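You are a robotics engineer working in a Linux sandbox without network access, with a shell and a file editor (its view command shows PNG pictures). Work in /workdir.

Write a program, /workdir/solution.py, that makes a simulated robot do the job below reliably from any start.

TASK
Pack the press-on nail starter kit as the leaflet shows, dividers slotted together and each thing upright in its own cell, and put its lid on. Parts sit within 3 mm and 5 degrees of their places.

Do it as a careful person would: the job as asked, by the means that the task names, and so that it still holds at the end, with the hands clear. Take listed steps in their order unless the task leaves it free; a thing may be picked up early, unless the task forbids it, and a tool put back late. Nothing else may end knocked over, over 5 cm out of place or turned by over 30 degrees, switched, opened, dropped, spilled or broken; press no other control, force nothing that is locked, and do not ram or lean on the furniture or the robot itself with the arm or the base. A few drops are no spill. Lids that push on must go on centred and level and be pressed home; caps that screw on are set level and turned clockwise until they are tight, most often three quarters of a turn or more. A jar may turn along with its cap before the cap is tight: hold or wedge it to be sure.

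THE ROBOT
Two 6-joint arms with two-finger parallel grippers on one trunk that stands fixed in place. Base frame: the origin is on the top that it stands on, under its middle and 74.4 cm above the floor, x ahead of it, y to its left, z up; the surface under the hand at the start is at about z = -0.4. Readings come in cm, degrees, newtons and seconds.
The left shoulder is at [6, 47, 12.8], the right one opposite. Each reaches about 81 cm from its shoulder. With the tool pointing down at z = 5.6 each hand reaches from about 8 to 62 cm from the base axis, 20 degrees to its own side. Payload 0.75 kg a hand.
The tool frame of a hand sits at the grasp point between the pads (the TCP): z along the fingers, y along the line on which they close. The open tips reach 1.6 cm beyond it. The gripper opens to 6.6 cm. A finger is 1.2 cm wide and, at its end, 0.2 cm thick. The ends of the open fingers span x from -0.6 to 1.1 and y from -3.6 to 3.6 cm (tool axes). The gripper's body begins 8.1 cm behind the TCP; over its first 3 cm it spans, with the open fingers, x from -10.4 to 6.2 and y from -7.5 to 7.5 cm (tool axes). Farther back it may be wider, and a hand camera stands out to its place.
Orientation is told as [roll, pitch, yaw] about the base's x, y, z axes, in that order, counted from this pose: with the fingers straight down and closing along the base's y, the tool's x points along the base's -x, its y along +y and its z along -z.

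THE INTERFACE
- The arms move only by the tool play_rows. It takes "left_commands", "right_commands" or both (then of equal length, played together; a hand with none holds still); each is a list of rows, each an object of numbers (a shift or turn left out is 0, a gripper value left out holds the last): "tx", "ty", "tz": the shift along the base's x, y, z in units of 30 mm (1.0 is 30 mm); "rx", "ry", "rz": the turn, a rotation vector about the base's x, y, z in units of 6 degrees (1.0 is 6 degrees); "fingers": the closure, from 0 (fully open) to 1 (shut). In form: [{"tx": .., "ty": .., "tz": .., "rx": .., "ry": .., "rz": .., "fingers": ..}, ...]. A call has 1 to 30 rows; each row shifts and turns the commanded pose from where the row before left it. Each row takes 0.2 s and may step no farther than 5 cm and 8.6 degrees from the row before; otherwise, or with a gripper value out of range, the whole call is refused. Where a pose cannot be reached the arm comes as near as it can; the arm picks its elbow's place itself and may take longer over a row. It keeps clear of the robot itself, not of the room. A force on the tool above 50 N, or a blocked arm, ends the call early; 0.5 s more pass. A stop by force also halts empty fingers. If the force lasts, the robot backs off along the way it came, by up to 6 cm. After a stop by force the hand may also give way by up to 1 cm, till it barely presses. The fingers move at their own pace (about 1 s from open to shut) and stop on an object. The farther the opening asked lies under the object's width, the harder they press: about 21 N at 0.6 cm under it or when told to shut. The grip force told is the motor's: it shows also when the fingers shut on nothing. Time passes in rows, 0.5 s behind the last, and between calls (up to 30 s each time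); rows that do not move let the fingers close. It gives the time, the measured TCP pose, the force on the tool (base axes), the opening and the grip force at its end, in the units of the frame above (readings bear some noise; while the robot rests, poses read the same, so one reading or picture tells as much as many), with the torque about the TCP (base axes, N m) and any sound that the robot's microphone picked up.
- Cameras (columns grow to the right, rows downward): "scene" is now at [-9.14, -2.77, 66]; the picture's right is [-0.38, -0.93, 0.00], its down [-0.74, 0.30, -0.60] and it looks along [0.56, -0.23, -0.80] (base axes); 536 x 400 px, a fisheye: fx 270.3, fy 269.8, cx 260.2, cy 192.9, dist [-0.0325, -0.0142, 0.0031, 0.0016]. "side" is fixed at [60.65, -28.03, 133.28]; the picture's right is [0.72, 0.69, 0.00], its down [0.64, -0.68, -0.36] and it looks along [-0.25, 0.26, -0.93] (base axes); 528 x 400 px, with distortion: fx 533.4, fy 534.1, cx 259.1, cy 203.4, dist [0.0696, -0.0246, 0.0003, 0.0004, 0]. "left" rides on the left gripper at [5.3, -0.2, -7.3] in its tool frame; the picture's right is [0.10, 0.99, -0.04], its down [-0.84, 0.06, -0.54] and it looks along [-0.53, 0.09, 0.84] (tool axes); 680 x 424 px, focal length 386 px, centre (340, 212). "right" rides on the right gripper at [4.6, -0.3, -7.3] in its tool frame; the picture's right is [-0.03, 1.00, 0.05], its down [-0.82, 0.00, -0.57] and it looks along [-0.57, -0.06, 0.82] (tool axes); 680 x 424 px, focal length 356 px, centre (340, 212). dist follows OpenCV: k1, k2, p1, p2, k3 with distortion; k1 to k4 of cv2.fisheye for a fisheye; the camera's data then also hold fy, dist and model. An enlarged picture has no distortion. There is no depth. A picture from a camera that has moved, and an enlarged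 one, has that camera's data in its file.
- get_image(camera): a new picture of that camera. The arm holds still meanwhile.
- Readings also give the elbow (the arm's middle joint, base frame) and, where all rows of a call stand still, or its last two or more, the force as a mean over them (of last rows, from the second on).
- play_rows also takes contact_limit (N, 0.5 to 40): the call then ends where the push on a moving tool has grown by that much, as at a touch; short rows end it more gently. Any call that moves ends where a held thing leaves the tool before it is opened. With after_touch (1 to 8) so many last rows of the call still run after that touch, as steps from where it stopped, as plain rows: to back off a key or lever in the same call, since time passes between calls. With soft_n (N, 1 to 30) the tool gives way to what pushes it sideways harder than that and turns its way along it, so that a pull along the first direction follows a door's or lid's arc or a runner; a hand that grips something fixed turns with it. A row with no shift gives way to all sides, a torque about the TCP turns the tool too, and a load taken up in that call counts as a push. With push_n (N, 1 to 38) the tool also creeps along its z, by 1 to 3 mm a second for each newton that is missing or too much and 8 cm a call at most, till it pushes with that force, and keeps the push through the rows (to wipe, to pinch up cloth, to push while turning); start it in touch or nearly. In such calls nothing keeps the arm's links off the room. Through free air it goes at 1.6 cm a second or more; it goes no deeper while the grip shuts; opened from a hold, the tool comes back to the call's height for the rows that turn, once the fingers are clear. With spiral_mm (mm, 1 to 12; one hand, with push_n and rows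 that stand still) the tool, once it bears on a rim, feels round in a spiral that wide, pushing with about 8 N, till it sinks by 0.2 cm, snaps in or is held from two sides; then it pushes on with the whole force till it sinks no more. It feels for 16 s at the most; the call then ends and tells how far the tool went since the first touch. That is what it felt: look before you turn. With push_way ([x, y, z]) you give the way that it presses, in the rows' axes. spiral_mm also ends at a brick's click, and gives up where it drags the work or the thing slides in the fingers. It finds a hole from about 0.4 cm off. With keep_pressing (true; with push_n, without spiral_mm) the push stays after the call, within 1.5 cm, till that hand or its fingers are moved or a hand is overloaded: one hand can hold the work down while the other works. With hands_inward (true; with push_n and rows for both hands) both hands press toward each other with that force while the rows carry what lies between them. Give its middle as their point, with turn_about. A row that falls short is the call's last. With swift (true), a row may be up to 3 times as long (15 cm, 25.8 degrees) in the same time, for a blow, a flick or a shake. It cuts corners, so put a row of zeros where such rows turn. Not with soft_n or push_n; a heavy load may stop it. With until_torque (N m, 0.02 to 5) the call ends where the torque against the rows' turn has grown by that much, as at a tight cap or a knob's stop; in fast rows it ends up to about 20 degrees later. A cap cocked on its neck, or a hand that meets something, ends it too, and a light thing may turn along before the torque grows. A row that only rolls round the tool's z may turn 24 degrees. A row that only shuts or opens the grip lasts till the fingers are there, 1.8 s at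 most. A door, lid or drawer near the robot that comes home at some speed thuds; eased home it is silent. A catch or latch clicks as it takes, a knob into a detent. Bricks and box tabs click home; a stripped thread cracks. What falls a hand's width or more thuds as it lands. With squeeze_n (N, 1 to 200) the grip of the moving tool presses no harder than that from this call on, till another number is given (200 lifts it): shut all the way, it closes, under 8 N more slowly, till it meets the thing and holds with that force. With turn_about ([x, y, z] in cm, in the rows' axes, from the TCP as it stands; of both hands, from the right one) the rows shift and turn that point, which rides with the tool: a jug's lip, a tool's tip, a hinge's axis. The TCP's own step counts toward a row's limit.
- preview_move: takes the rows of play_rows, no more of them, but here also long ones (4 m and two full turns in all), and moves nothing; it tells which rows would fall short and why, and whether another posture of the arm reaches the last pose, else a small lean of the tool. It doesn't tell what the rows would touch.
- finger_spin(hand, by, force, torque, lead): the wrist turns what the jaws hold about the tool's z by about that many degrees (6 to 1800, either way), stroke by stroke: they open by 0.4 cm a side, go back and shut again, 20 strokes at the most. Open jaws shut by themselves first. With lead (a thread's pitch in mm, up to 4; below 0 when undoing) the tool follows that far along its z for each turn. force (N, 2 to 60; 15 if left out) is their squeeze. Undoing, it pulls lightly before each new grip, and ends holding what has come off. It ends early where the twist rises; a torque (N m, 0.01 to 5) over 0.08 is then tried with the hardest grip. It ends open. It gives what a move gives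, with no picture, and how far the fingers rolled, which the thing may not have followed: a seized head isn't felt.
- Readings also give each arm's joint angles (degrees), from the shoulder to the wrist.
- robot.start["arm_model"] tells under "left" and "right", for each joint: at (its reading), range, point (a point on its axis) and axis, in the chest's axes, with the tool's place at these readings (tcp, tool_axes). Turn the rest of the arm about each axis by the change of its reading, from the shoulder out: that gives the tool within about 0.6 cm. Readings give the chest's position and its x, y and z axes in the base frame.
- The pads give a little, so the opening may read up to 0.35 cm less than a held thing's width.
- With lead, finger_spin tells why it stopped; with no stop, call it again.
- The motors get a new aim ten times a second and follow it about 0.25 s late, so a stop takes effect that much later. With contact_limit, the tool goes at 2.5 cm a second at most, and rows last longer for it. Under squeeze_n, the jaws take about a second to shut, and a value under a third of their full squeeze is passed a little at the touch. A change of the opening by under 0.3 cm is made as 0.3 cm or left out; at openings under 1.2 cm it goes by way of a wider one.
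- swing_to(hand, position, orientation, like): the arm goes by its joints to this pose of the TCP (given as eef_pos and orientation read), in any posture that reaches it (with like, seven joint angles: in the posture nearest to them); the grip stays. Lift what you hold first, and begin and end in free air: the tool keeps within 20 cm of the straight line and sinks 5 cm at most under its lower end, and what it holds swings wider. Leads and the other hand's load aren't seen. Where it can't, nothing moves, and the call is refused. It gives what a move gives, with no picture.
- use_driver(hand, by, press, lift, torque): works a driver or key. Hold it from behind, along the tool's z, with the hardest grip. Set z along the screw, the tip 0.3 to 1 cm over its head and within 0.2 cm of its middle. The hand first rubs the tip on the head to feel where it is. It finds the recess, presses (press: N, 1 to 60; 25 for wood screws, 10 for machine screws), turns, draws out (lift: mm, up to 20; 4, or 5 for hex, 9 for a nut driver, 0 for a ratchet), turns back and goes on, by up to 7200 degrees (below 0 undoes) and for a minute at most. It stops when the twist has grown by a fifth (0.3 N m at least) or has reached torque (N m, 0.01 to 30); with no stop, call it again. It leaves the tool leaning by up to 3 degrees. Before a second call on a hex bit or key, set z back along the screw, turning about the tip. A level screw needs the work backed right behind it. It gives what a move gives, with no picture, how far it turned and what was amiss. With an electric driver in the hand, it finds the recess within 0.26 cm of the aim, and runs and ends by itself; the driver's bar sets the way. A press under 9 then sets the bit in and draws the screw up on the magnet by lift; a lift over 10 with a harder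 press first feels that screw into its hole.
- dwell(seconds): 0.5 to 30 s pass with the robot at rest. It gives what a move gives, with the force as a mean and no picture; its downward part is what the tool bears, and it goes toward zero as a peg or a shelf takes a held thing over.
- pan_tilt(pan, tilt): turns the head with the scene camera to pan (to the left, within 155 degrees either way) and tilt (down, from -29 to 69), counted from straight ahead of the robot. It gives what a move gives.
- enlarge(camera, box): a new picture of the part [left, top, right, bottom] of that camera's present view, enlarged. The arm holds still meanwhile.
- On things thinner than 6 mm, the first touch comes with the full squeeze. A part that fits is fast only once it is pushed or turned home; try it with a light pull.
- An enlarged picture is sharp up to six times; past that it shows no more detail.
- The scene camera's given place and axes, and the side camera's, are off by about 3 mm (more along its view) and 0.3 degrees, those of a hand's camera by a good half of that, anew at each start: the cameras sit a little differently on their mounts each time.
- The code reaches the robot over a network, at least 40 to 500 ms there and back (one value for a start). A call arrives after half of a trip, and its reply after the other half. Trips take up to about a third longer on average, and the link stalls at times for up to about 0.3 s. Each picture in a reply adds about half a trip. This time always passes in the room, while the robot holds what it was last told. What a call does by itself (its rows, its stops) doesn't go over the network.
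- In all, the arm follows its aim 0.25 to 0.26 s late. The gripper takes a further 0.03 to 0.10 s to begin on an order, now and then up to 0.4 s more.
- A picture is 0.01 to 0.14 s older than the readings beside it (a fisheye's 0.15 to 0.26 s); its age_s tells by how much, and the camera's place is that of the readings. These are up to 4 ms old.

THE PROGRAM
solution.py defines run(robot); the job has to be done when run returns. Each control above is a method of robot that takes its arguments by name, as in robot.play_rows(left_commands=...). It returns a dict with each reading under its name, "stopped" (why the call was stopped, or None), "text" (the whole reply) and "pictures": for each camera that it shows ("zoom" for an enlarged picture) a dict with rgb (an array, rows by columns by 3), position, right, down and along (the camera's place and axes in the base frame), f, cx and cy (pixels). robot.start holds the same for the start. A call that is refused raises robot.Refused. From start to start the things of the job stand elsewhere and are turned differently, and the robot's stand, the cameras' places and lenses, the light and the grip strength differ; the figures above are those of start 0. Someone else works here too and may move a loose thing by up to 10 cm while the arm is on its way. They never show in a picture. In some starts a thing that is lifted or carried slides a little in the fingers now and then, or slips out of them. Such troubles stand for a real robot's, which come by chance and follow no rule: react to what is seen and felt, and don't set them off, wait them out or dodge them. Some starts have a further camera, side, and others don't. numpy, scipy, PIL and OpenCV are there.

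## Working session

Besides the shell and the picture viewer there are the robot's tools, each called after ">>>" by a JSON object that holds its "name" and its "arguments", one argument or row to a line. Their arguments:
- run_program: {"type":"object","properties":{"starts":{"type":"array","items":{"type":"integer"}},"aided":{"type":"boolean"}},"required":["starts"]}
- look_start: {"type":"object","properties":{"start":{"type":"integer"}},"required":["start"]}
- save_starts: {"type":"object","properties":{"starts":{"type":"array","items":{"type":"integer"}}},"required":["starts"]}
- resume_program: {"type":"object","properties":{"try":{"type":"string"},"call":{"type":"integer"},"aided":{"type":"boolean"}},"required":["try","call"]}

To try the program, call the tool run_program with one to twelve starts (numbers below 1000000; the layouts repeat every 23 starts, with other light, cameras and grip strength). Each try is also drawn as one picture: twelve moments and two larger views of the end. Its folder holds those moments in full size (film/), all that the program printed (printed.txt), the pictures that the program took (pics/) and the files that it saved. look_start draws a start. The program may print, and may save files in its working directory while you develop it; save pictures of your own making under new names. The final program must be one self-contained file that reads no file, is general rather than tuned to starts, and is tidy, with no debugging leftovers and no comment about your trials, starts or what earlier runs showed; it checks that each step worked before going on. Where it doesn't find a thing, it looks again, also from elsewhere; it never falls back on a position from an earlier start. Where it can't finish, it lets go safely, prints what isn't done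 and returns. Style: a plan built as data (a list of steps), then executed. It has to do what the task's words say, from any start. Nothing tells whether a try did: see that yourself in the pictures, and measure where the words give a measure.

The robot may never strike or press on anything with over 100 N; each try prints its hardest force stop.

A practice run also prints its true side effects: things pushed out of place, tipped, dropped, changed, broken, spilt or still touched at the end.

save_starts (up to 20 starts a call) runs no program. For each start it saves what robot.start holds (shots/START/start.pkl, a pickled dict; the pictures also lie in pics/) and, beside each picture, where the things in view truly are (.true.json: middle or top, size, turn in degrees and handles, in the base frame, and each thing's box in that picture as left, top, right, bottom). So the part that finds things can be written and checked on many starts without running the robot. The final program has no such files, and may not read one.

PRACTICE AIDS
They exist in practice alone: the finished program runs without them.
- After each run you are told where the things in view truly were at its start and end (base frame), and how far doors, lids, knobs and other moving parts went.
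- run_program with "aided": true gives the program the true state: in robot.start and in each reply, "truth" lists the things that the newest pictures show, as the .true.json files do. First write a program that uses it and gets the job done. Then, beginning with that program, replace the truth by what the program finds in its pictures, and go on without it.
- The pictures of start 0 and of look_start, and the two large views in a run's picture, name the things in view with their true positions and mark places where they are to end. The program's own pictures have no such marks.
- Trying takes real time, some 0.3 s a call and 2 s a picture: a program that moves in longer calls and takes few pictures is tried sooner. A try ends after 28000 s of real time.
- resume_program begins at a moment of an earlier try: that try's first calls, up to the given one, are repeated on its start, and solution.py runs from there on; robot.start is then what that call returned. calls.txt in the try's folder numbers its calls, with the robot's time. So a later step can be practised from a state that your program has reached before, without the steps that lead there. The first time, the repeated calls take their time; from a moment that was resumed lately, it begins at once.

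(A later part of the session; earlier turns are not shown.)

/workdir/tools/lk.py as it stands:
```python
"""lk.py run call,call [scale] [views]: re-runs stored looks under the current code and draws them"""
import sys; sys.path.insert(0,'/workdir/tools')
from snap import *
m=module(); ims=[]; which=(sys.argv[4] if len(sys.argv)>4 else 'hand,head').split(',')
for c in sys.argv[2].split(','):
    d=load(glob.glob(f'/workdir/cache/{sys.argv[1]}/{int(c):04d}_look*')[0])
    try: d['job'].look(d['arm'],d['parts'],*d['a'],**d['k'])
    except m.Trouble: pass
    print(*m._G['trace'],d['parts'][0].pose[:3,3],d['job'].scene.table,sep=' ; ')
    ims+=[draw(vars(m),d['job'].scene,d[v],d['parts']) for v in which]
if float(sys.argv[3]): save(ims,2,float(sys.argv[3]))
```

View /workdir/runs/024_start110/film.png

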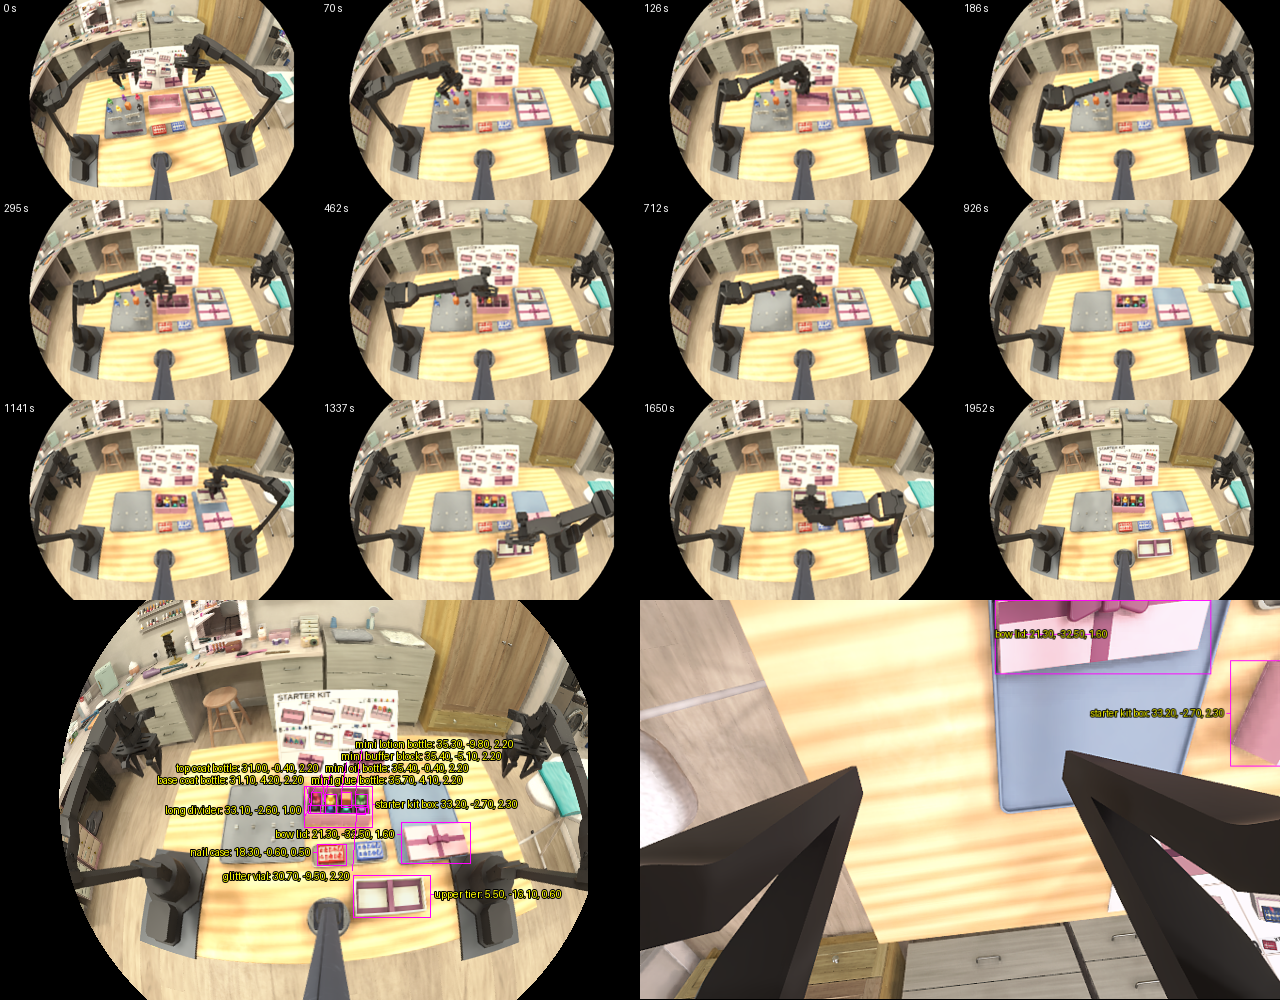

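```bash
cd /workdir && sleep 100; ls cache/024_start110 | wc -l; python3 tools/lk.py 024_start110 113,116,171,177 0.8 hand,head | cut -c1-170
```

```text
143
113  look  sho 31/70  ; [3.27 0.04 2.06] ; -0.5
116   SLIDE 1>0/0 [5 0 -11|0 0 0] ; 116  look  box 58/71 p61 sho[0 0 12|0 0 0] 34/54 rel[8 -2 64|0 0 -20] ; [33.44 -4.02 -0.44] ; -0.5
171  look  box 36/79 p71 sho 20/- rel[2 -1 11|0 0 0] ; [31.75 -4.44 -0.46] ; -0.5
177  look  box 56/81 p74 sho 24/- rel[0 0 0|-1 0 0] col[26, -1] ; [31.75 -4.45 -0.46] ; -0.5
written
```

View /workdir/pics/m.png

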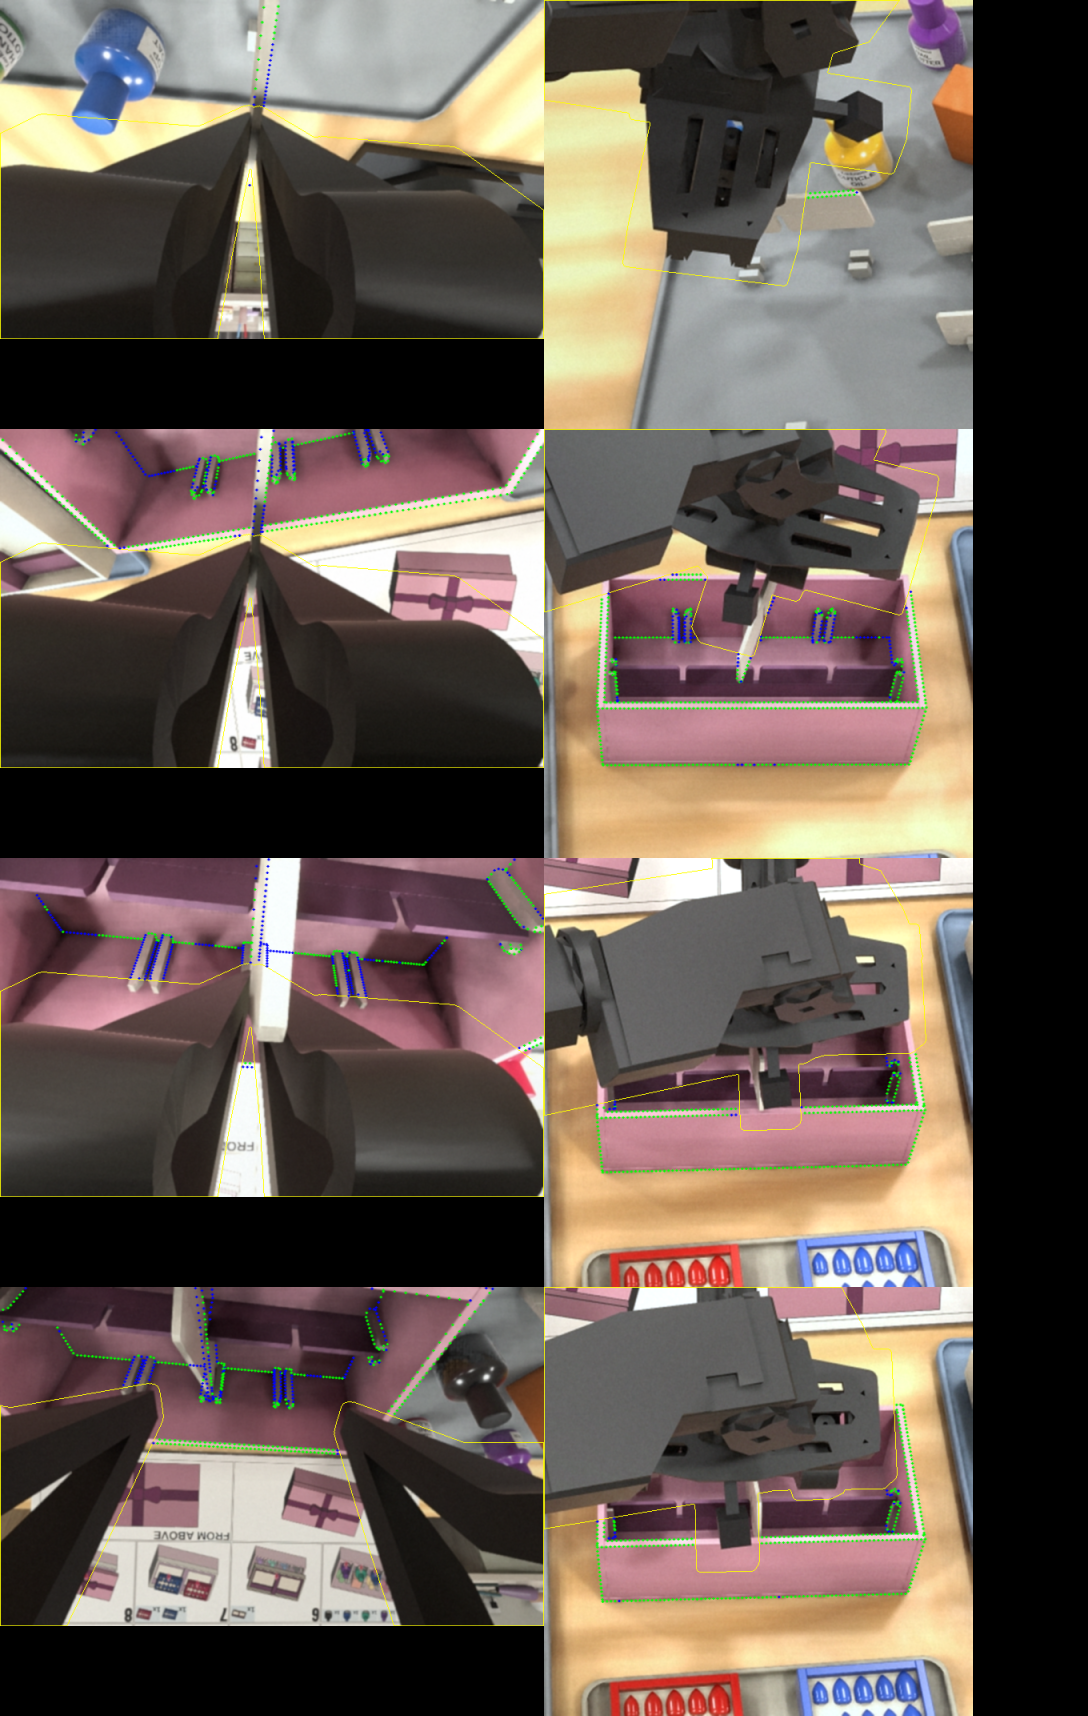

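```bash
cd /workdir && grep -A1 SLIDE runs/02[124]_*/trace.txt | grep look | cut -c10-150 | sed 's/.trace.txt-/ /' | head -40; echo; for p in lon sho; do for d in runs/02[124]_*; do grep -A1 letgo $d/trace.txt | grep -oE "$p(\[[^]]*\])? [0-9-]+/[0-9-]+" | grep -oE "[0-9-]+/[0-9-]+$"; done | sort -n | tr '\n' ' '; echo; done
```

```text
start92 499  look  box -/67 p52 upp 72/80 red[0 0 5|0 1 0] 53/63 rel[-3 -1 30|0 1 1]
start104 273  look  oil[0 0 7|0 0 0] 51/63 
start105 191  look  sho[0 -2 -1|6 -2 -1] 31/44  col[8, 56]
start109 530  look  box -/79 p64 upp 72/85 red[0 0 4|0 2 0] 69/46 rel[-2 0 31|0 -3 0]
start110 116  look  box 59/71 p61 sho[0 0 12|0 0 0] 34/54 rel[8 -2 64|0 0 -20]
start110 571  look  box[-6 -1 0|0 0 -1] 71/75 p58 rem[-5 -1 0|0 0 0] 49/70 rel[5 0 0|0 0 0] col[53, 53]
start110 667  look  box -/63 p61 upp[-1 0 0|0 10 0] 75/83 rel[0 -1 9|-9 1 0]
start110 678  look  box -/59 p59 upp[-2 0 0|1 11 0] 78/77 rel[-1 -3 9|-10 0 0]
start110 687  look  box -/67 p64 upp[-2 0 0|0 9 0] 73/80 rel[-2 1 9|-8 1 0]
start110 698  look  box -/61 p57 upp[-2 0 0|0 11 0] 71/68 rel[-1 -3 9|-10 0 0]
start110 708  look  box -/66 upp[-2 0 1|0 11 0] 51/82 rel[0 -1 8|-10 0 0]
start110 722  look  box 45/73 upp[2 0 1|-1 2 1] 4/72 rel[-3 1 7|-1 2 0]
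start110 819  look  box -/80 upp[5 0 4|0 0 0] 28/81 rel[2 1 13|-1 0 0]
start110 833  look  box 31/72 upp[0 0 1|1 8 0] 59/81 rel[-2 0 9|-7 1 0]
start110 947  look  box -/66 p63 upp[-1 0 0|1 9 0] 73/81 rel[0 0 7|-9 0 0]
start110 962  look  box -/63 p61 upp[-2 0 0|1 10 0] 76/75 rel[-1 -2 8|-10 0 0]
start110 969  look  box -/65 p62 upp[-1 0 0|0 9 0] 77/81 rel[-1 -1 9|-9 1 0]
start110 983  look  box -/62 p58 upp[-2 0 0|0 9 0] 78/79 rel[-1 -2 9|-9 1 0]
start110 993  look  box -/63 upp[-2 0 1|1 11 0] 65/82 rel[0 -1 8|-10 0 0]
start110 1140  look  box -/61 p53 upp[0 0 4|0 0 0] 77/80 rel[1 0 12|0 0 0]
start110 1168  look  box -/65 p60 upp[-1 0 0|0 9 0] 80/81 rel[0 -2 9|-9 1 1]
start110 1175  look  box -/66 p62 upp[-2 0 0|0 9 0] 80/77 rel[-1 -1 9|-9 1 0]
start110 1191  look  box -/62 p58 upp[-1 0 0|0 9 0] 84/75 rel[-1 -2 9|-8 1 0]
start110 1201  look  box -/67 upp[-2 0 1|1 10 0] 63/58 rel[-1 -1 8|-10 0 0]
start110 1208  look  box 22/73 upp[-1 0 0|0 9 0] 56/83 rel[-1 -3 9|-8 1 -1]
start110 1271  look  box -/62 p58 upp[-1 0 0|0 9 0] 75/79 rel[-2 -3 9|-9 1 0]
start110 1287  look  box -/63 p60 upp[-2 0 0|1 10 0] 77/75 rel[-1 -2 8|-10 0 0]
start110 1299  look  box -/65 p60 upp[-2 0 0|0 9 0] 78/79 rel[-1 -1 9|-9 1 0]
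start110 1315  look  box -/61 p57 upp[-2 0 0|0 9 0] 78/73 rel[-1 -3 9|-9 1 0]
start110 1327  look  box -/60 upp[-2 0 1|0 11 0] 40/80 rel[0 -2 8|-10 0 0]
start110 1337  look  box 24/76 upp[-1 0 0|-1 8 0] 60/83 rel[-3 0 9|-7 1 1]
start110 1482  look  box -/60 p57 upp[-1 0 0|0 9 0] 73/79 rel[-1 -2 8|-9 1 0]
start110 1491  look  box -/63 p58 upp[-2 0 0|0 10 0] 78/77 rel[-1 -2 8|-10 0 0]
start110 1499  look  box -/64 p58 upp[-2 0 0|1 10 0] 77/75 rel[-1 -1 8|-10 0 0]
start110 1510  look  box -/61 p55 upp[-1 0 0|0 9 0] 76/74 rel[-1 -2 9|-9 1 0]
start110 1520  look  box -/55 upp[-2 0 1|0 11 0] 51/84 rel[-1 -1 8|-10 0 0]
start110 1544  look  box 25/50 upp[-1 0 0|0 7 1] 66/79 rel[2 -4 13|-7 1 0]
start112 604  look  box -/74 p55 upp -/70 lid[-1 0 0|0 3 0] 69/83 rel[-1 1 12|0 -3 0]

56/53 57/75 59/64 59/64 59/78 62/78 64/71 64/77 64/77 64/77 65/72 65/74 66/76 66/79 67/70 67/71 67/74 67/78 67/85 68/74 68/78 69/75 70/84 71/72 71/76 72/71 75/65 
26/- 53/58 54/44 56/46 56/68 57/72 57/91 59/68 61/71 61/74 61/75 62/64 62/71 62/75 62/81 62/88 62/90 63/63 63/73 63/88 63/88 64/72 64/89 65/67 65/69 65/72 65/72 65/77 65/81 65/81 65/90 65/91 66/70 66/71 66/82 66/90 67/78 67/88 67/94 68/67 68/72 68/89 68/90 68/91 68/91 69/77 69/79 69/81 69/85 69/94 70/80 70/81 70/82 70/82 70/85 70/86 71/- 71/66 71/74 71/76 71/79 71/83 71/90 71/91 72/- 72/69 72/71 72/71 72/73 72/74 72/77 72/85 72/95 73/75 73/88 74/71 74/94 75/91 76/64 76/90 76/93 77/69 77/81 78/- 78/84 78/89 79/- 80/72 80/89 81/94 83/95 91/- 
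```

```bash
cd /workdir && wc -l src/*.py && sed -n 1,420p src/50_job.py
```

```text
   153 src/10_geometry.py
   163 src/20_shapes.py
   290 src/30_vision.py
   295 src/35_survey.py
   117 src/37_hunt.py
   282 src/40_arm.py
   177 src/45_plan.py
   629 src/50_job.py
   144 src/dbg.py
    25 src/drop.py
    23 src/ex2.py
    23 src/ex3.py
    55 src/ex4.py
    31 src/ex5.py
    12 src/ex6.py
    28 src/ex_base.py
  2447 total


# ---------------------------------------------------------------- the plan

# Put a part on a base, at a goal in the base's frame, passing through gates on the way down.
# Let go at some height above the goal; below 0 the part is pressed home.
Step = namedtuple("Step", "part base goal gates release", defaults=[-0.3])
# At this height above its goal the part enters something narrow, with so much play along its
# x and y. It may have more room there if it is skewed by some yaw or shifted along its x.
Gate = namedtuple("Gate", "height play skew shift", defaults=[0.0, 0.0])

CELL_THINGS = ["glue", "oil", "buffer block", "lotion", "base coat", "top coat", "remover", "glitter"]
CASES = ["red case", "blue case"]
# Where the leaflet's panels 4, 5 and 7 show what is in each cell and pocket, from left to right.
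CELL_SPOTS = [(805, 155), (846, 163), (885, 168), (927, 183), (73, 407), (115, 416), (156, 430), (198, 440)]
POCKET_SPOTS = [(585, 368), (658, 385)]


def make_plan(cells, pockets):
    """The leaflet's steps in nominal sizes, in stages that are each checked before the next."""
    snug = (0.06, 0.06)
    ribs = Gate(3.2, (0.15, 0.09))
    slot = [Gate(6.2, (0.1, 0.2), skew=20 * DEG), ribs, Gate(1.6, (0.1, 0.12))]
    cell = [Gate(6.2, (0.2, 0.2)), Gate(1.1, (0.15, 0.15))]
    return [
        [Step("long divider", "box", at(0, 0, FLOOR), [Gate(6.2, (0.12, 0.3), skew=14 * DEG), ribs])],
        [Step(f"short divider {k + 1}", "box", at(x * PITCH, 0, FLOOR, 90 * DEG), slot)
         for k, x in enumerate((0, 1, -1))],
        [Step(name, "box", at((k % 4 - 1.5) * PITCH, (0.5 - k // 4) * PITCH, FLOOR), cell, 0.12)
         for k, name in enumerate(cells)],
        [Step("upper tier", "box", at(0, 0, RIM - 0.45), [Gate(0.45, snug)])],
        [Step(name, "upper tier", at(side * 4.55, 0, 0.8),
              [Gate(2.3, (0.1, 0.15), shift=side * 0.25), Gate(0.65, snug, shift=-side * 0.08)])
         for side, name in zip((-1, 1), pockets)],
        [Step("lid", "upper tier", at(0, 0, 1.35), [Gate(1.7, snug)], -0.8)],
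    ]


def read_leaflet(scene, view, leaflet, spots, names):
    """Which of the named things the leaflet shows at each spot, by their colours."""
    patches = [apply(leaflet.pose, on_leaflet(square_grid(6, 2) + spot) * leaflet.scale) for spot in spots]
    seen = np.median(tone(lookup(view.rgb, view.project(patches))), 1)
    known = np.array([scene.tones[KINDS[name].solids[0][1]][1] for name in names])
    return [names[k] for k in linear_sum_assignment(norm((seen[:, None] - known)[..., 1:]) ** 2)[1]]


# ---------------------------------------------------------------- keeping track of things

def corners(part):
    """The corners of a part's bounding box; those at even places are the lower ones."""
    return np.array(block(*zip(part.shape.low, part.shape.high))[0])


def follow_slide(scene, views, part, frame, angle):
    """Slides a part in a frame's x-z plane and turns it about its y axis, if the views clearly ask for that."""
    pitches = np.unique(square_grid(angle, 0.16 / part.shape.radius))
    poses = [frame @ twist([0, 0, 0, 0, pitch, 0]) @ inverse(frame) @ part.world() for pitch in pitches]
    shifts = np.insert(square_grid(1.2, 0.12), 1, 0, axis=1) @ frame[:3, :3].T
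    scores, count = np.zeros((len(poses), len(shifts))), 0
    for view in views:
        edges = scene.edges(view, part, 3 + part.shape.radius / 2)
        slope_map = slopes(view, 0.05 * view.f / norm(part.middle() - view.world()[:3, 3]))
        count += len(edges.local)
        for k, pose in enumerate(poses if len(edges.local) else []):
            points = apply(pose, edges.local)
            normal = across(view, points, edges.along @ pose[:3, :3].T)[1]
            pixels = view.project(points + shifts[:, None])
            scores[k] += edge_scores(slope_map, pixels, normal, edges.step) * len(points)
    change = np.hypot(pitches[:, None] * part.shape.radius, norm(shifts))
    scores *= 1 - 0.1 * change
    k, j = np.unravel_index(scores.argmax(), scores.shape)
    if scores[k, j] > max(5 + 1.3 * scores[change < 0.2].max(), 8 + 0.2 * count):
        part.place(at(*shifts[j]) @ poses[k])


def follow_shift(scene, views, part):
    """The same for a part that may have shifted on what it stands on."""
    follow_slide(scene, views, part, twist([*part.middle(), np.pi / 2, 0, 0]), 8 * DEG * part.has_yaw())


class Bench:
    """The robot, and what it knows of the things before it."""

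    def __init__(self, robot):
        self.robot, self.scene = robot, Scene()
        self.arms = [Arm(robot, "left"), Arm(robot, "right")]
        self.parts = {name: Part(name, 1.0 if name == "leaflet" else 0.96) for name in KINDS}
        self.head, self.astray, self.uncalibrated = None, set(), set(self.arms)
        self.last_in_order, self.last_points = None, {}

    def holder(self, part):
        return next((arm for arm in self.arms if arm.held is part), None)

    def missing(self, among=None):
        return [part for part in among or self.parts.values() if part not in self.scene.bodies]

    def known(self, name):
        if self.parts[name] in self.missing():
            raise Trouble(f"the {name} is not in sight")
        return self.parts[name]

    def stack(self, part):
        """The part and those that it stands on, from the bottom up."""
        return [*self.stack(part.parent), part] if isinstance(part, Part) else []

    def park(self, arm):
        if norm((arm.tool.pose - arm.rest)[:3, 3]) > 5:
            arm.follow(way(self.scene, arm, arm.rest))

    def travel(self, arm, pose, beside=None):
        """Brings an arm to a pose, with the other one parked unless it is to stay beside it."""
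        for other in self.arms:
            if other not in (arm, beside):
                self.park(other)
        arm.follow(way(self.scene, arm, pose))

    def overview(self):
        for arm in self.arms:
            self.park(arm)
        return self.head.panorama()

    def survey(self):
        """Finds the leaflet and the box, whose size gives that of the kit, and the parts that are plain to see."""
        scene, leaflet, box = self.scene, self.parts["leaflet"], self.parts["box"]
        for pan, tilt in ((0, 55), (8, 50), (-8, 60)):
            self.head, scene.bodies = Head(self.robot, pan, tilt), []
            view = self.overview()
            map_ground(scene, view)
            if find_leaflet(scene, view, leaflet) > PRESENT:
                size_up(scene, view, leaflet)
                scene.bodies.append(leaflet)
                self.recognise(view, [box])
                self.search(view, [box], PRESENT)
            if box in scene.bodies:
                break
        else:
            raise Trouble("the box or the leaflet is not in sight")
        size_up(scene, view, box)
        for part in self.missing():
            part.resize(box.scale)
        self.recognise(view, [part for part in self.missing() if part.kind is not SHORT_DIVIDER])
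        for part in scene.bodies:
            learn_tones(scene, view, part)
        for part in self.missing():
            part.pose = self.parts["long divider"].pose
        self.note(view)

    def recognise(self, view, parts):
        """Looks for parts whose colours have not been learnt yet, in one likely glare and hue after the other."""
        for light in ((0, 0), (0.45, 0), (0.9, 0), (0.2, 0.35), (0.2, -0.35), (0.2, 0)):
            for part in self.missing(parts):
                self.scene.tones.update({material: tones_of(material, *light) for material in part.shape.materials})
            self.search(view, parts, SURE)

    def search(self, view, parts, least):
        """Looks all over a head view for those parts that are missing. They must stand, and show so well."""
        wanted = self.missing(parts)
        for part in wanted:
            last_seen = part.pose
            if find(self.scene, view, part) > least:
                self.scene.bodies.append(part)
            else:
                part.pose = last_seen
        for part in wanted:
            if part in self.scene.bodies:
                set_down(self.scene, view, part)

    def seek(self, view, part, refuted):
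        """Looks all over a head view for a standing part, until a hand camera shows it at the same place."""
        scene, last_seen = self.scene, part.pose
        least = (1.4 if part.kind is SHORT_DIVIDER else 0.8) * PRESENT
        while len(refuted) < 6 and find(scene, view, part, refuted) > 0.8 * PRESENT:
            set_down(scene, view, part)
            guess, hand = Body(part.pose, part.shape), self.peer(part.middle(), 0)
            follow_shift(scene, (hand, view), part)
            fit(scene, [(view, part), (hand, part)], {part: self.looseness(part)}, (12, 8, 5, 3))
            if min(presence(scene, view, part), presence(scene, hand, part)) > least:
                scene.bodies.append(part)
                learn_tones(scene, view, part)
                return
            refuted.append(guess)
            part.pose = last_seen
        part.pose = last_seen

    def hover(self, arm, point, yaw, height):
        """Brings a hand camera to where it looks at a point, or as near as the arm easily reaches."""
        shoulder = arm.linkage.shoulder[:2]
        reach = point[:2] - 5 * np.array([np.cos(yaw), np.sin(yaw)]) - shoulder
        reach = np.maximum(reach, (10, -np.inf))
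        self.travel(arm, at(*shoulder + unit(reach) * np.clip(norm(reach), 24, 54), height, yaw) @ DOWN)

    def peer(self, point, turn):
        """A view of a point from the nearer empty hand, turned aside from the line of its arm."""
        arm = min(self.arms, key=lambda arm: (bool(arm.held), norm(point - arm.linkage.shoulder)))
        x, y, _ = point - arm.linkage.shoulder
        self.hover(arm, point, np.arctan2(y, max(x, 10)) + turn, 14 + point[2] / 2)
        view = self.head.balanced(self.hand_view(arm))
        view.attach(None)
        free = {view: spread(view, 0.1, 0.1, 0.3 * DEG, 0.3 * DEG)}
        fit(self.scene, [(view, part) for part in self.scene.bodies[1:]], free)
        return view

    def hunt(self, panorama, part):
        """Looks for a part in any pose with the hand cameras: where it seems to be, and then elsewhere."""
        scene, box, earlier = self.scene, self.parts["box"], copy.deepcopy(self.last_in_order)
        if part in self.last_points:
            earlier.hide(self.last_points[part], 1)
        sightings, guessed, tried = Sightings(scene, part, panorama, earlier), [part.pose], []
        if find(scene, panorama, part) and sightings.merit() > PRESENT:
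            guessed.insert(0, part.pose)
        lookouts = [apply(pose, part.shape.middle) for pose in guessed]
        lookouts += list(box.middle() + [(0, 0, 0), (0, 22, 0), (0, -22, 0), (8, 0, 0)])
        best, part.lit = (1.3 * PRESENT, guessed[-1]), 0.0
        for lookout in lookouts:
            sightings.add(self.peer(lookout * [1, 1, 0.5], 0))
            tried.append(sightings.likeliest(lookout, tried))
            for side in SIDES:
                sightings.add(self.peer(tried[-1], side * 90 * DEG))
            best = max(best, (sightings.pin_down(tried[-1], guessed), part.pose), key=FIRST)
            if best[0] > 2 * PRESENT:
                break
        part.pose = best[1]
        if part.pose is not guessed[-1]:
            scene.bodies.append(part)
            self.astray.add(part)
            if np.all(np.abs(apply(inverse(box.pose), part.middle()))[:2] < box.shape.high[:2]):
                part.attach(box)

    def note(self, view):
        """Keeps a panorama in which all is in order, to tell later what has changed."""
        map_ground(self.scene, view)
        self.last_in_order, self.last_points = view, {part: part.points() for part in self.scene.bodies}

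    def lose(self, part, astray=True):
        """Notes that a part has to be looked for. If it is astray, it may have tumbled."""
        self.scene.bodies.remove(part)
        part.attach(None)
        if astray:
            self.astray.add(part)

    def take_stock(self):
        """Checks, with the arms aside, that all is where it is thought to be, and looks for what is not."""
        view, box = self.overview(), self.parts["box"]
        for part in self.scene.bodies[1:]:
            if not part.parent and not self.locate(view, part):
                self.lose(part, astray=False)
        self.search(view, [box], PRESENT)
        if box in self.missing() or self.uncalibrated:
            return
        close = self.head_view([box], 3)
        for part in self.scene.load(box):
            if "divider" not in part.name and part not in self.astray:
                fit(self.scene, [(close, part)], {part: self.looseness(part)})
        refuted = {material: [] for material in COLOURS}
        for part in self.missing():
            if part not in self.astray:
                self.seek(view, part, refuted[part.shape.materials[0]])
        for part in self.missing():
            self.hunt(view, part)
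        self.search(view, self.missing(), PRESENT)
        if not self.missing() and not self.astray:
            self.note(view)

    def locate(self, view, part):
        """Follows a standing part to its place nearby. False if a head view has a good sight of it not being there."""
        scene, turns = self.scene, part.has_yaw()
        if shown_pixels(scene, view, part)[2] < min(0.4, 2 / part.shape.radius):
            return True
        found = [(PRESENT * (0.8 + 0.06 * part.shape.radius), part.pose)]
        fit_level(scene, view, part, 0.3, 0, 3 * DEG * turns)
        found.append((presence(scene, view, part), part.pose))
        if found[1][0] < 0.4:
            level = part.foot()
            settle(scene, view, part, 1.5, np.arange(-10, 11, 2) * DEG if turns else [0])
            set_height(view, part, level)
            fit_level(scene, view, part, 0.3, 0, 3 * DEG * turns)
            found.append((presence(scene, view, part) - 0.05, part.pose))
        part.pose = max(found, key=FIRST)[1]
        return part.pose is not found[0][1]

    def head_view(self, parts, margin=1.5):
        """An enlarged view of these parts, with what the arms cover marked."""
        points = np.vstack([apply(part.world(), corners(part)) for part in parts])
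        view = self.head.zoom(np.vstack([points + margin, points - margin]))
        for arm in self.arms:
            arm.hide(view)
        return view

    def hand_view(self, arm):
        view = arm.view()
        arm.hide_fingers(view, 7)
        for other in self.arms:
            if other is not arm and other.held:
                other.hide(view)
        return view

    def looseness(self, part):
        """How far a part may be from where it is thought to be, as a covariance."""
        if part in self.astray:
            return spread(part, 0.25, 0.15, 3 * DEG, 3 * DEG * part.has_yaw())
        if part.parent in self.scene.bodies and part.name not in CELL_THINGS:
            return spread(part, 0.05, 0.12, 1.5 * DEG, 1 * DEG)
        if not self.holder(part):
            # The fuller the box, the more often its height has been measured.
            doubt = 0.25 if part.parent else 1 / len(self.scene.load(part))
            return spread(part, 0.25, 0.12 * doubt, 0.3 * DEG * doubt, 2 * DEG * part.has_yaw())
        to_part = inverse(part.pose)
        transfer = np.array([untwist(to_part @ twist(1e-4 * e) @ part.pose) for e in np.eye(6)]).T / 1e-4
        transfer[5] *= bool(part.kind.turns)
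        slide = np.diag([0.15, 0.04, 0.15, 0.7 * DEG, 2 * DEG, 0.7 * DEG])
        return transfer @ slide ** 2 @ transfer.T + 1e-8 * np.eye(6)

    def look(self, arm, parts, rival=None, in_free_air=False):
        """Measures the tool and these parts in one fit to the hand camera and the head camera.

        The parts are a stack from the bottom up, or one that the last is held over.
        A rival is another pose that the last may have.
        """
        scene, head, hand = self.scene, self.head_view(parts), self.hand_view(arm)
        standing, last = [part for part in parts if part is not arm.held], parts[-1]
        for part in standing:
            if not part.parent and part not in self.astray and not self.locate(head, part):
                self.lose(part, astray=False)
                raise Trouble(f"the {part.name} is not where it was")
        arm.tool.pose, covariance = arm.calibration.predict(arm.q)
        before = {body: body.pose for body in [arm.tool, *parts]}
        if arm in self.uncalibrated:
            swivel(scene, hand, standing, 8 * DEG)
        elif in_free_air:
            follow_slide(scene, (hand, head), last, arm.tool.pose @ PADS, 25 * DEG)
        elif last is arm.held:
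            parts = standing if last.name in CELL_THINGS else parts
        elif parts == [last] or last.name in CELL_THINGS:
            follow_shift(scene, (hand, head), last)
        loose = [part for part in parts if part is last or not part.parent]
        free = {arm.tool: covariance} | {part: self.looseness(part) for part in loose}
        dividers = [part for part in scene.bodies
                    if part.parent in standing and "divider" in part.name and part not in [last, *self.astray]]
        sights = [*itertools.product((hand, head), parts), *itertools.product([hand], dividers)]
        fitted = fit(scene, sights, free, (12, 10, 8, 5, 3, 2), {arm.tool: before[arm.tool]})
        if rival is not None:
            first = (1.15 * clarity(scene, (hand, head), [last]), last.pose)
            last.pose = rival
            fit(scene, [(hand, last), (head, last)], {last: free[last]})
            last.pose = max(first, (clarity(scene, (hand, head), [last]), last.pose), key=FIRST)[1]
        packed = last.parent in standing
        if (clarity(scene, [hand], standing + dividers, 40 if arm.held else 5) < 0.25
                or packed and clarity(scene, (hand, head), [last]) < 0.21):
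            for body in free:
                body.pose = before[body]
            if standing == self.stack(last) and not self.holder(last):
                self.lose(last, astray=packed)
            raise Trouble(f"the hand camera does not show the {standing[-1].name}")
        arm.calibration.correct(arm.tool.pose, fitted[arm.tool])

    def calibrate(self, arm):
        """Looks at the things on the arm's side, and at the box, from several postures."""
        side, box = np.sign(arm.linkage.shoulder[1]), self.known("box")
        own = [part for part in self.scene.bodies[1:] if side * (part.middle() - box.middle())[1] > 12] or [box]
        mounted = arm.find_mount()
        for parts, yaw, height in ((own, 0, 18), (own, 50, 12), (own, -80, 15), ([box], -80, 13), ([box], 0, 15)):
            self.hover(arm, np.mean([part.middle() for part in parts], 0), side * yaw * DEG, height)
            mounted = mounted or arm.find_mount()
            self.look(arm, parts)
        self.uncalibrated.remove(arm)

    def free_spots(self, part):
        """Poses on the bare table, between the arms, where a part can wait for another grasp."""
        scene, view = self.scene, self.head.reference
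        steep = norm(slopes(view, 1.0).reshape(*view.clear.shape, -1))
        cell = 0.25
        rough = lookup(cv2.dilate(steep, np.ones((3, 3))), map_pixels(view, scene.table, cell)) > 0.1
        room = ndimage.distance_transform_edt(~rough) * cell
        rows, columns = np.nonzero(room[::4, ::4] > 1.5)
        places = MAP_CORNER + np.c_[columns, rows]
        stretch = np.max([norm(places - arm.linkage.shoulder[:2]) for arm in self.arms], 0)
        order = np.argsort(stretch + 3 * np.maximum(13 - norm(places), 0))
        foot = np.array(list(itertools.product(*np.linspace(part.shape.low, part.shape.high, 5).T[:2], [0])))
        others = scene.others(part)
        spots = []
        for place, yaw in itertools.product(places[order[:600]], np.array([90, 60, 120]) * DEG):
            pose = at(*place, scene.table, yaw)
            points = apply(pose, foot)
            if (len(spots) < 8 and all(norm(spot[:2, 3] - place) > 3.5 for spot in spots)
                    and lookup(room, (points[:, :2] - MAP_CORNER) / cell).min() > 1.0
                    and clearance(points + UP, others, 2.0) == 2.0):
                spots.append(pose)
        return spots


# ---------------------------------------------------------------- doing the job

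# Where to aim, beside a gate's middle, in one attempt after the other.
NUDGES = 0.1 * np.array([(0, 0), (0, 0), (0, 1), (0, -1), (1, 0), (-1, 0)])


class Job(Bench):
    def goal(self, step):
        """A step's goal at the kit's true size, as a frame that rides on its base."""
        goal = Body(step.goal.copy(), parent=self.parts.get(step.base))
        goal.pose[:3, 3] *= goal.parent.scale if goal.parent else 1
        return goal

    def is_done(self, step, within):
        part, goal = self.parts[step.part], self.goal(step)
        if part.parent is not goal.parent:
            return False
        miss = inverse(goal.pose) @ part.pose
        angle = norm(untwist(miss)[3:6 if part.kind.turns else 5])
        distance = norm((apply(miss, part.shape.middle) - part.shape.middle) * [1, 1, 0.8])
        return distance + 0.08 * (part in self.astray) < within and angle < 4 * DEG

    def grip(self, part, route):
        """Closes a hand on a part that stands somewhere, or that the other hand holds out."""
        arm, grasp = route.arm, route.grasp
        part.place(max(alike(part, part.world()), key=lambda pose: np.vdot(pose[:3, :3], route.source[:3, :3])))

        def short_of(distance):
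            return part.world() @ grasp.pose @ at(z=-distance)
```

```bash
cd /workdir && sed -n 420,900p src/50_job.py
```

```text
        tips = both_fingers(grasp.opening, FINGER[:1])
        slant = 1 / max(-short_of(0)[2, 2], 0.7)
        arm.set_fingers(FULL_OPENING)
        self.travel(arm, short_of(5.5 * slant), beside=self.holder(part))
        self.look(arm, self.stack(part))
        arm.set_fingers(grasp.opening)
        arm.align(short_of(2.2 * slant), tips, (0.3, 0.15, 0.4))
        arm.align(short_of(0), tips, (0.15, 0.06 if grasp.width < 1 else 0.1, 0.2), pace=0.6)
        arm.shut(grasp)
        if not arm.grips(grasp):
            if not self.holder(part):
                self.lose(part)
            raise Trouble(f"the fingers did not get the {part.name}")
        part.attach(arm.tool)
        part.pose = twist(untwist(part.pose @ grasp.pose) * [1, 0, 1, 0, 1, 0]) @ inverse(grasp.pose)
        arm.held, arm.grasp, arm.source, arm.attempts = part, grasp, part.world(), 0
        self.astray.discard(part)
        part.lit = 0.0

    def pick(self, part, route):
        self.grip(part, route)
        arm, lifted = route.arm, at(z=1.2) @ route.arm.tool.pose
        arm.follow(arm.line(arm.tool.pose, lifted, 0.25) + arm.line(lifted, at(z=3) @ lifted, 0.8))
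        self.look(arm, [part], in_free_air=True)

    def hand_over(self, part, route):
        giver = route.before.arm
        self.travel(giver, route.before.destination @ inverse(part.pose))
        self.look(giver, [part], in_free_air=True)
        self.grip(part, route)
        giver.held = None
        giver.set_fingers(giver.grasp.opening)
        giver.move(giver.tool.pose @ at(z=-8), 0.6)
        giver.set_fingers(FULL_OPENING)
        self.look(route.arm, [part], in_free_air=True)

    def let_go(self, arm, base):
        """Leaves the held part on a base. The fingers open wide only when they are above both."""
        top = max(part.points()[:, 2].max() for part in [arm.held, *self.stack(base)])
        arm.held.attach(base)
        arm.held = None
        arm.set_fingers(arm.grasp.opening)
        tip = apply(arm.tool.pose, [0, 0, TIP])
        free = arm.tool.pose @ at(z=max(top + 2.2 - tip[2], 6) / min(arm.tool.pose[2, 2], -0.7))
        free[2, 3] = max(free[2, 3], top + 3)
        aside = free @ at(y=2.5 * np.sign((arm.linkage.shoulder - free[:3, 3]) @ free[:3, 1]))
        arm.follow(arm.line(arm.tool.pose, free, 0.6) + arm.line(free, aside, 1.0))
        arm.set_fingers(FULL_OPENING)

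    def seat(self, arm, step, goal):
        """Lowers the held part through a step's gates to its goal, and lets go."""
        part, feet, supports = arm.held, corners(arm.held)[::2], self.stack(goal.parent)

        def above(height, gate=Gate(0, 0), nudge=(0, 0)):
            return goal.world() @ at(*nudge) @ at(gate.shift, 0, height, gate.skew)

        def entry(gates):
            return above(gates[0].height + 1.4, gates[0]) @ inverse(part.pose)

        def bring(pose, pace=0.4):
            arm.move(pose @ inverse(part.pose), pace, touching=True)

        gates = min(([gate._replace(height=gate.height * part.scale, skew=side * gate.skew) for gate in step.gates]
                     for side in SIDES), key=lambda gates: strain(arm, entry(gates)))
        nudges = {gate: iter(NUDGES) for gate in gates}
        self.travel(arm, entry(gates))
        self.look(arm, [*supports, part], in_free_air=True)
        first_seen = goal.world()
        while norm((goal.world() - first_seen)[:3, 3]) < 1.2:
            heights = apply(inverse(goal.world()) @ part.world(), feet)[:, 2]
            gate = next((gate for gate in gates if gate.height < heights.max() + 0.17), None)
            if gate is None:
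                if step.release > 0:
                    arm.align(above(step.release), np.zeros(3), (0.06, 0.06, 0.12), part.pose, 0.4)
                else:
                    bring(above(step.release))
                self.let_go(arm, goal.parent)
                released, part.pose = part.pose, goal.pose
                self.look(arm, [*supports, part], released)
                return
            if heights.min() < gate.height + 0.25:
                bring(above(gate.height + 0.9))
                self.look(arm, [*supports, part], in_free_air=gate is gates[0])
            nudge = next(nudges[gate], None)
            if nudge is None:
                break
            arm.align(above(gate.height + 0.5, gate, nudge), feet, (*gate.play, 0.25), part.pose, 0.6)
            bring(above(max(gate.height - 0.8, -0.25), gate, nudge))
            if gate.skew:
                bring(above(gate.height - 1.6), 0.6)
            self.look(arm, [*supports, part], in_free_air=len(gates) == 1)
        raise Trouble(f"the {part.name} does not go in")

    def waiting_places(self, step):
        """Steps that leave the part where it can be grasped anew, each with its cost."""
        part = self.parts[step.part]
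        places = [(9 if "divider" in part.name else 3, Step(step.part, None, spot, [Gate(0.5, (0.2, 0.2))]))
                  for spot in self.free_spots(part)]
        if part.kind is SHORT_DIVIDER:
            taken = [other.pose for other in self.scene.bodies if other.kind is part.kind and other.parent]
            places += [(2, step._replace(goal=at(x, 0, FLOOR, 90 * DEG)))
                       for x in (-PITCH, PITCH) if all(abs(x - pose[0, 3]) > 2 for pose in [step.goal, *taken])]
        return places

    def carry_out(self, step):
        """Brings a part to its goal or, if no grasp serves for that, to a place where another one does."""
        part, _ = self.known(step.part), self.known(step.base)

        def end(extra, step):
            return End(extra, self.goal(step).world(), step.gates[0].height + 2, step)

        planner, holder = Planner(self.scene, self.arms, part), self.holder(part)
        ends = [end(20 if holder and holder.attempts > 1 else 0, step)]
        if planner.route(part.world(), ends, holder).cost > 7:
            ends += [end(extra + planner.route(end(0, wait).pose, [end(0, step)]).cost, wait)
                     for extra, wait in self.waiting_places(step)]
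        route = planner.route(part.world(), ends, holder)
        if route.cost > 20:
            route = min(route, planner.relay(part.world(), ends, holder), key=FIRST)
        if route.cost == np.inf:
            raise Trouble(f"no arm can bring the {part.name} to its place")
        goal = self.goal(route.end.step)
        goal.place(route.destination)
        if not holder:
            self.pick(part, route.before or route)
        if route.before:
            self.hand_over(part, route)
        route.arm.attempts += 1
        self.seat(route.arm, route.end.step, goal)
        part.pose = min(alike(part, part.pose), key=lambda pose: abs(yaw_of(inverse(step.goal) @ pose)))

    def achieve(self, step, within):
        for _ in range(3):
            if not self.is_done(step, within):
                self.carry_out(step)

    def free_hands(self):
        """Notes what has slipped away, and draws the empty hands back and opens them."""
        for arm in self.arms:
            arm.read(self.robot.dwell(seconds=0.5))
            if arm.held and arm.opening < max(0.25 * arm.grasp.width, arm.grasp.width - 0.5):
                self.lose(arm.held)
                arm.held = None
            if not arm.held and arm.opening < FULL_OPENING - 0.3:
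                arm.set_fingers(max(arm.opening + 0.5, 1.3))
                arm.move(arm.tool.pose @ at(z=-4))
                self.park(arm)
                arm.set_fingers(FULL_OPENING)

    def put_aside(self):
        """Sets down what the hands hold, on the bare table or where it came from, and parks them."""
        self.free_hands()
        for arm in self.arms:
            if arm.held:
                ends = [End(0, spot, 2.0, None) for spot in self.free_spots(arm.held) or [arm.source]]
                route = Planner(self.scene, self.arms, arm.held).route(arm.held.world(), ends, arm)
                self.travel(arm, (route.destination if route.arm else arm.source) @ inverse(arm.held.pose))
                self.let_go(arm, None)
            self.park(arm)

    def persist(self, action, *arguments):
        """Does something; after trouble, it takes stock and tries again."""
        for attempt in range(5):
            try:
                if attempt:
                    self.free_hands()
                    self.take_stock()
                return action(*arguments)
            except Trouble as trouble:
                last = trouble
        raise last

    def complete(self, stage):
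        """Carries out the steps of a stage until a check of them all finds them done.

        A step that fails for good is taken up again after the others, which may have been in its way.
        """
        reason = "a part does not stay in its place"
        for within in (0.2, 0.25, 0.3):
            for step in stage:
                try:
                    self.persist(self.achieve, step, within)
                except Trouble as trouble:
                    reason = trouble
                    self.put_aside()
            self.persist(self.take_stock)
            if all(self.is_done(step, within + 0.05) for step in stage):
                return
        raise Trouble(reason)


def run(robot):
    job, plan = Job(robot), make_plan(CELL_THINGS, CASES)
    try:
        job.survey()
        for arm in reversed(job.arms):
            job.persist(job.calibrate, arm)
        job.persist(job.take_stock)
        view, leaflet = job.head.reference, job.parts["leaflet"]
        plan = make_plan(read_leaflet(job.scene, view, leaflet, CELL_SPOTS, CELL_THINGS),
                         read_leaflet(job.scene, view, leaflet, POCKET_SPOTS, CASES))
        while plan:
            job.complete(plan[0])
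            plan.pop(0)
    except Trouble as trouble:
        undone = [step.part for stage in plan for step in stage if not job.is_done(step, 0.3)]
        print(f"Stopped because {trouble}. Not packed: {', '.join(undone)}.")
        with contextlib.suppress(Trouble):
            job.persist(job.put_aside)
```

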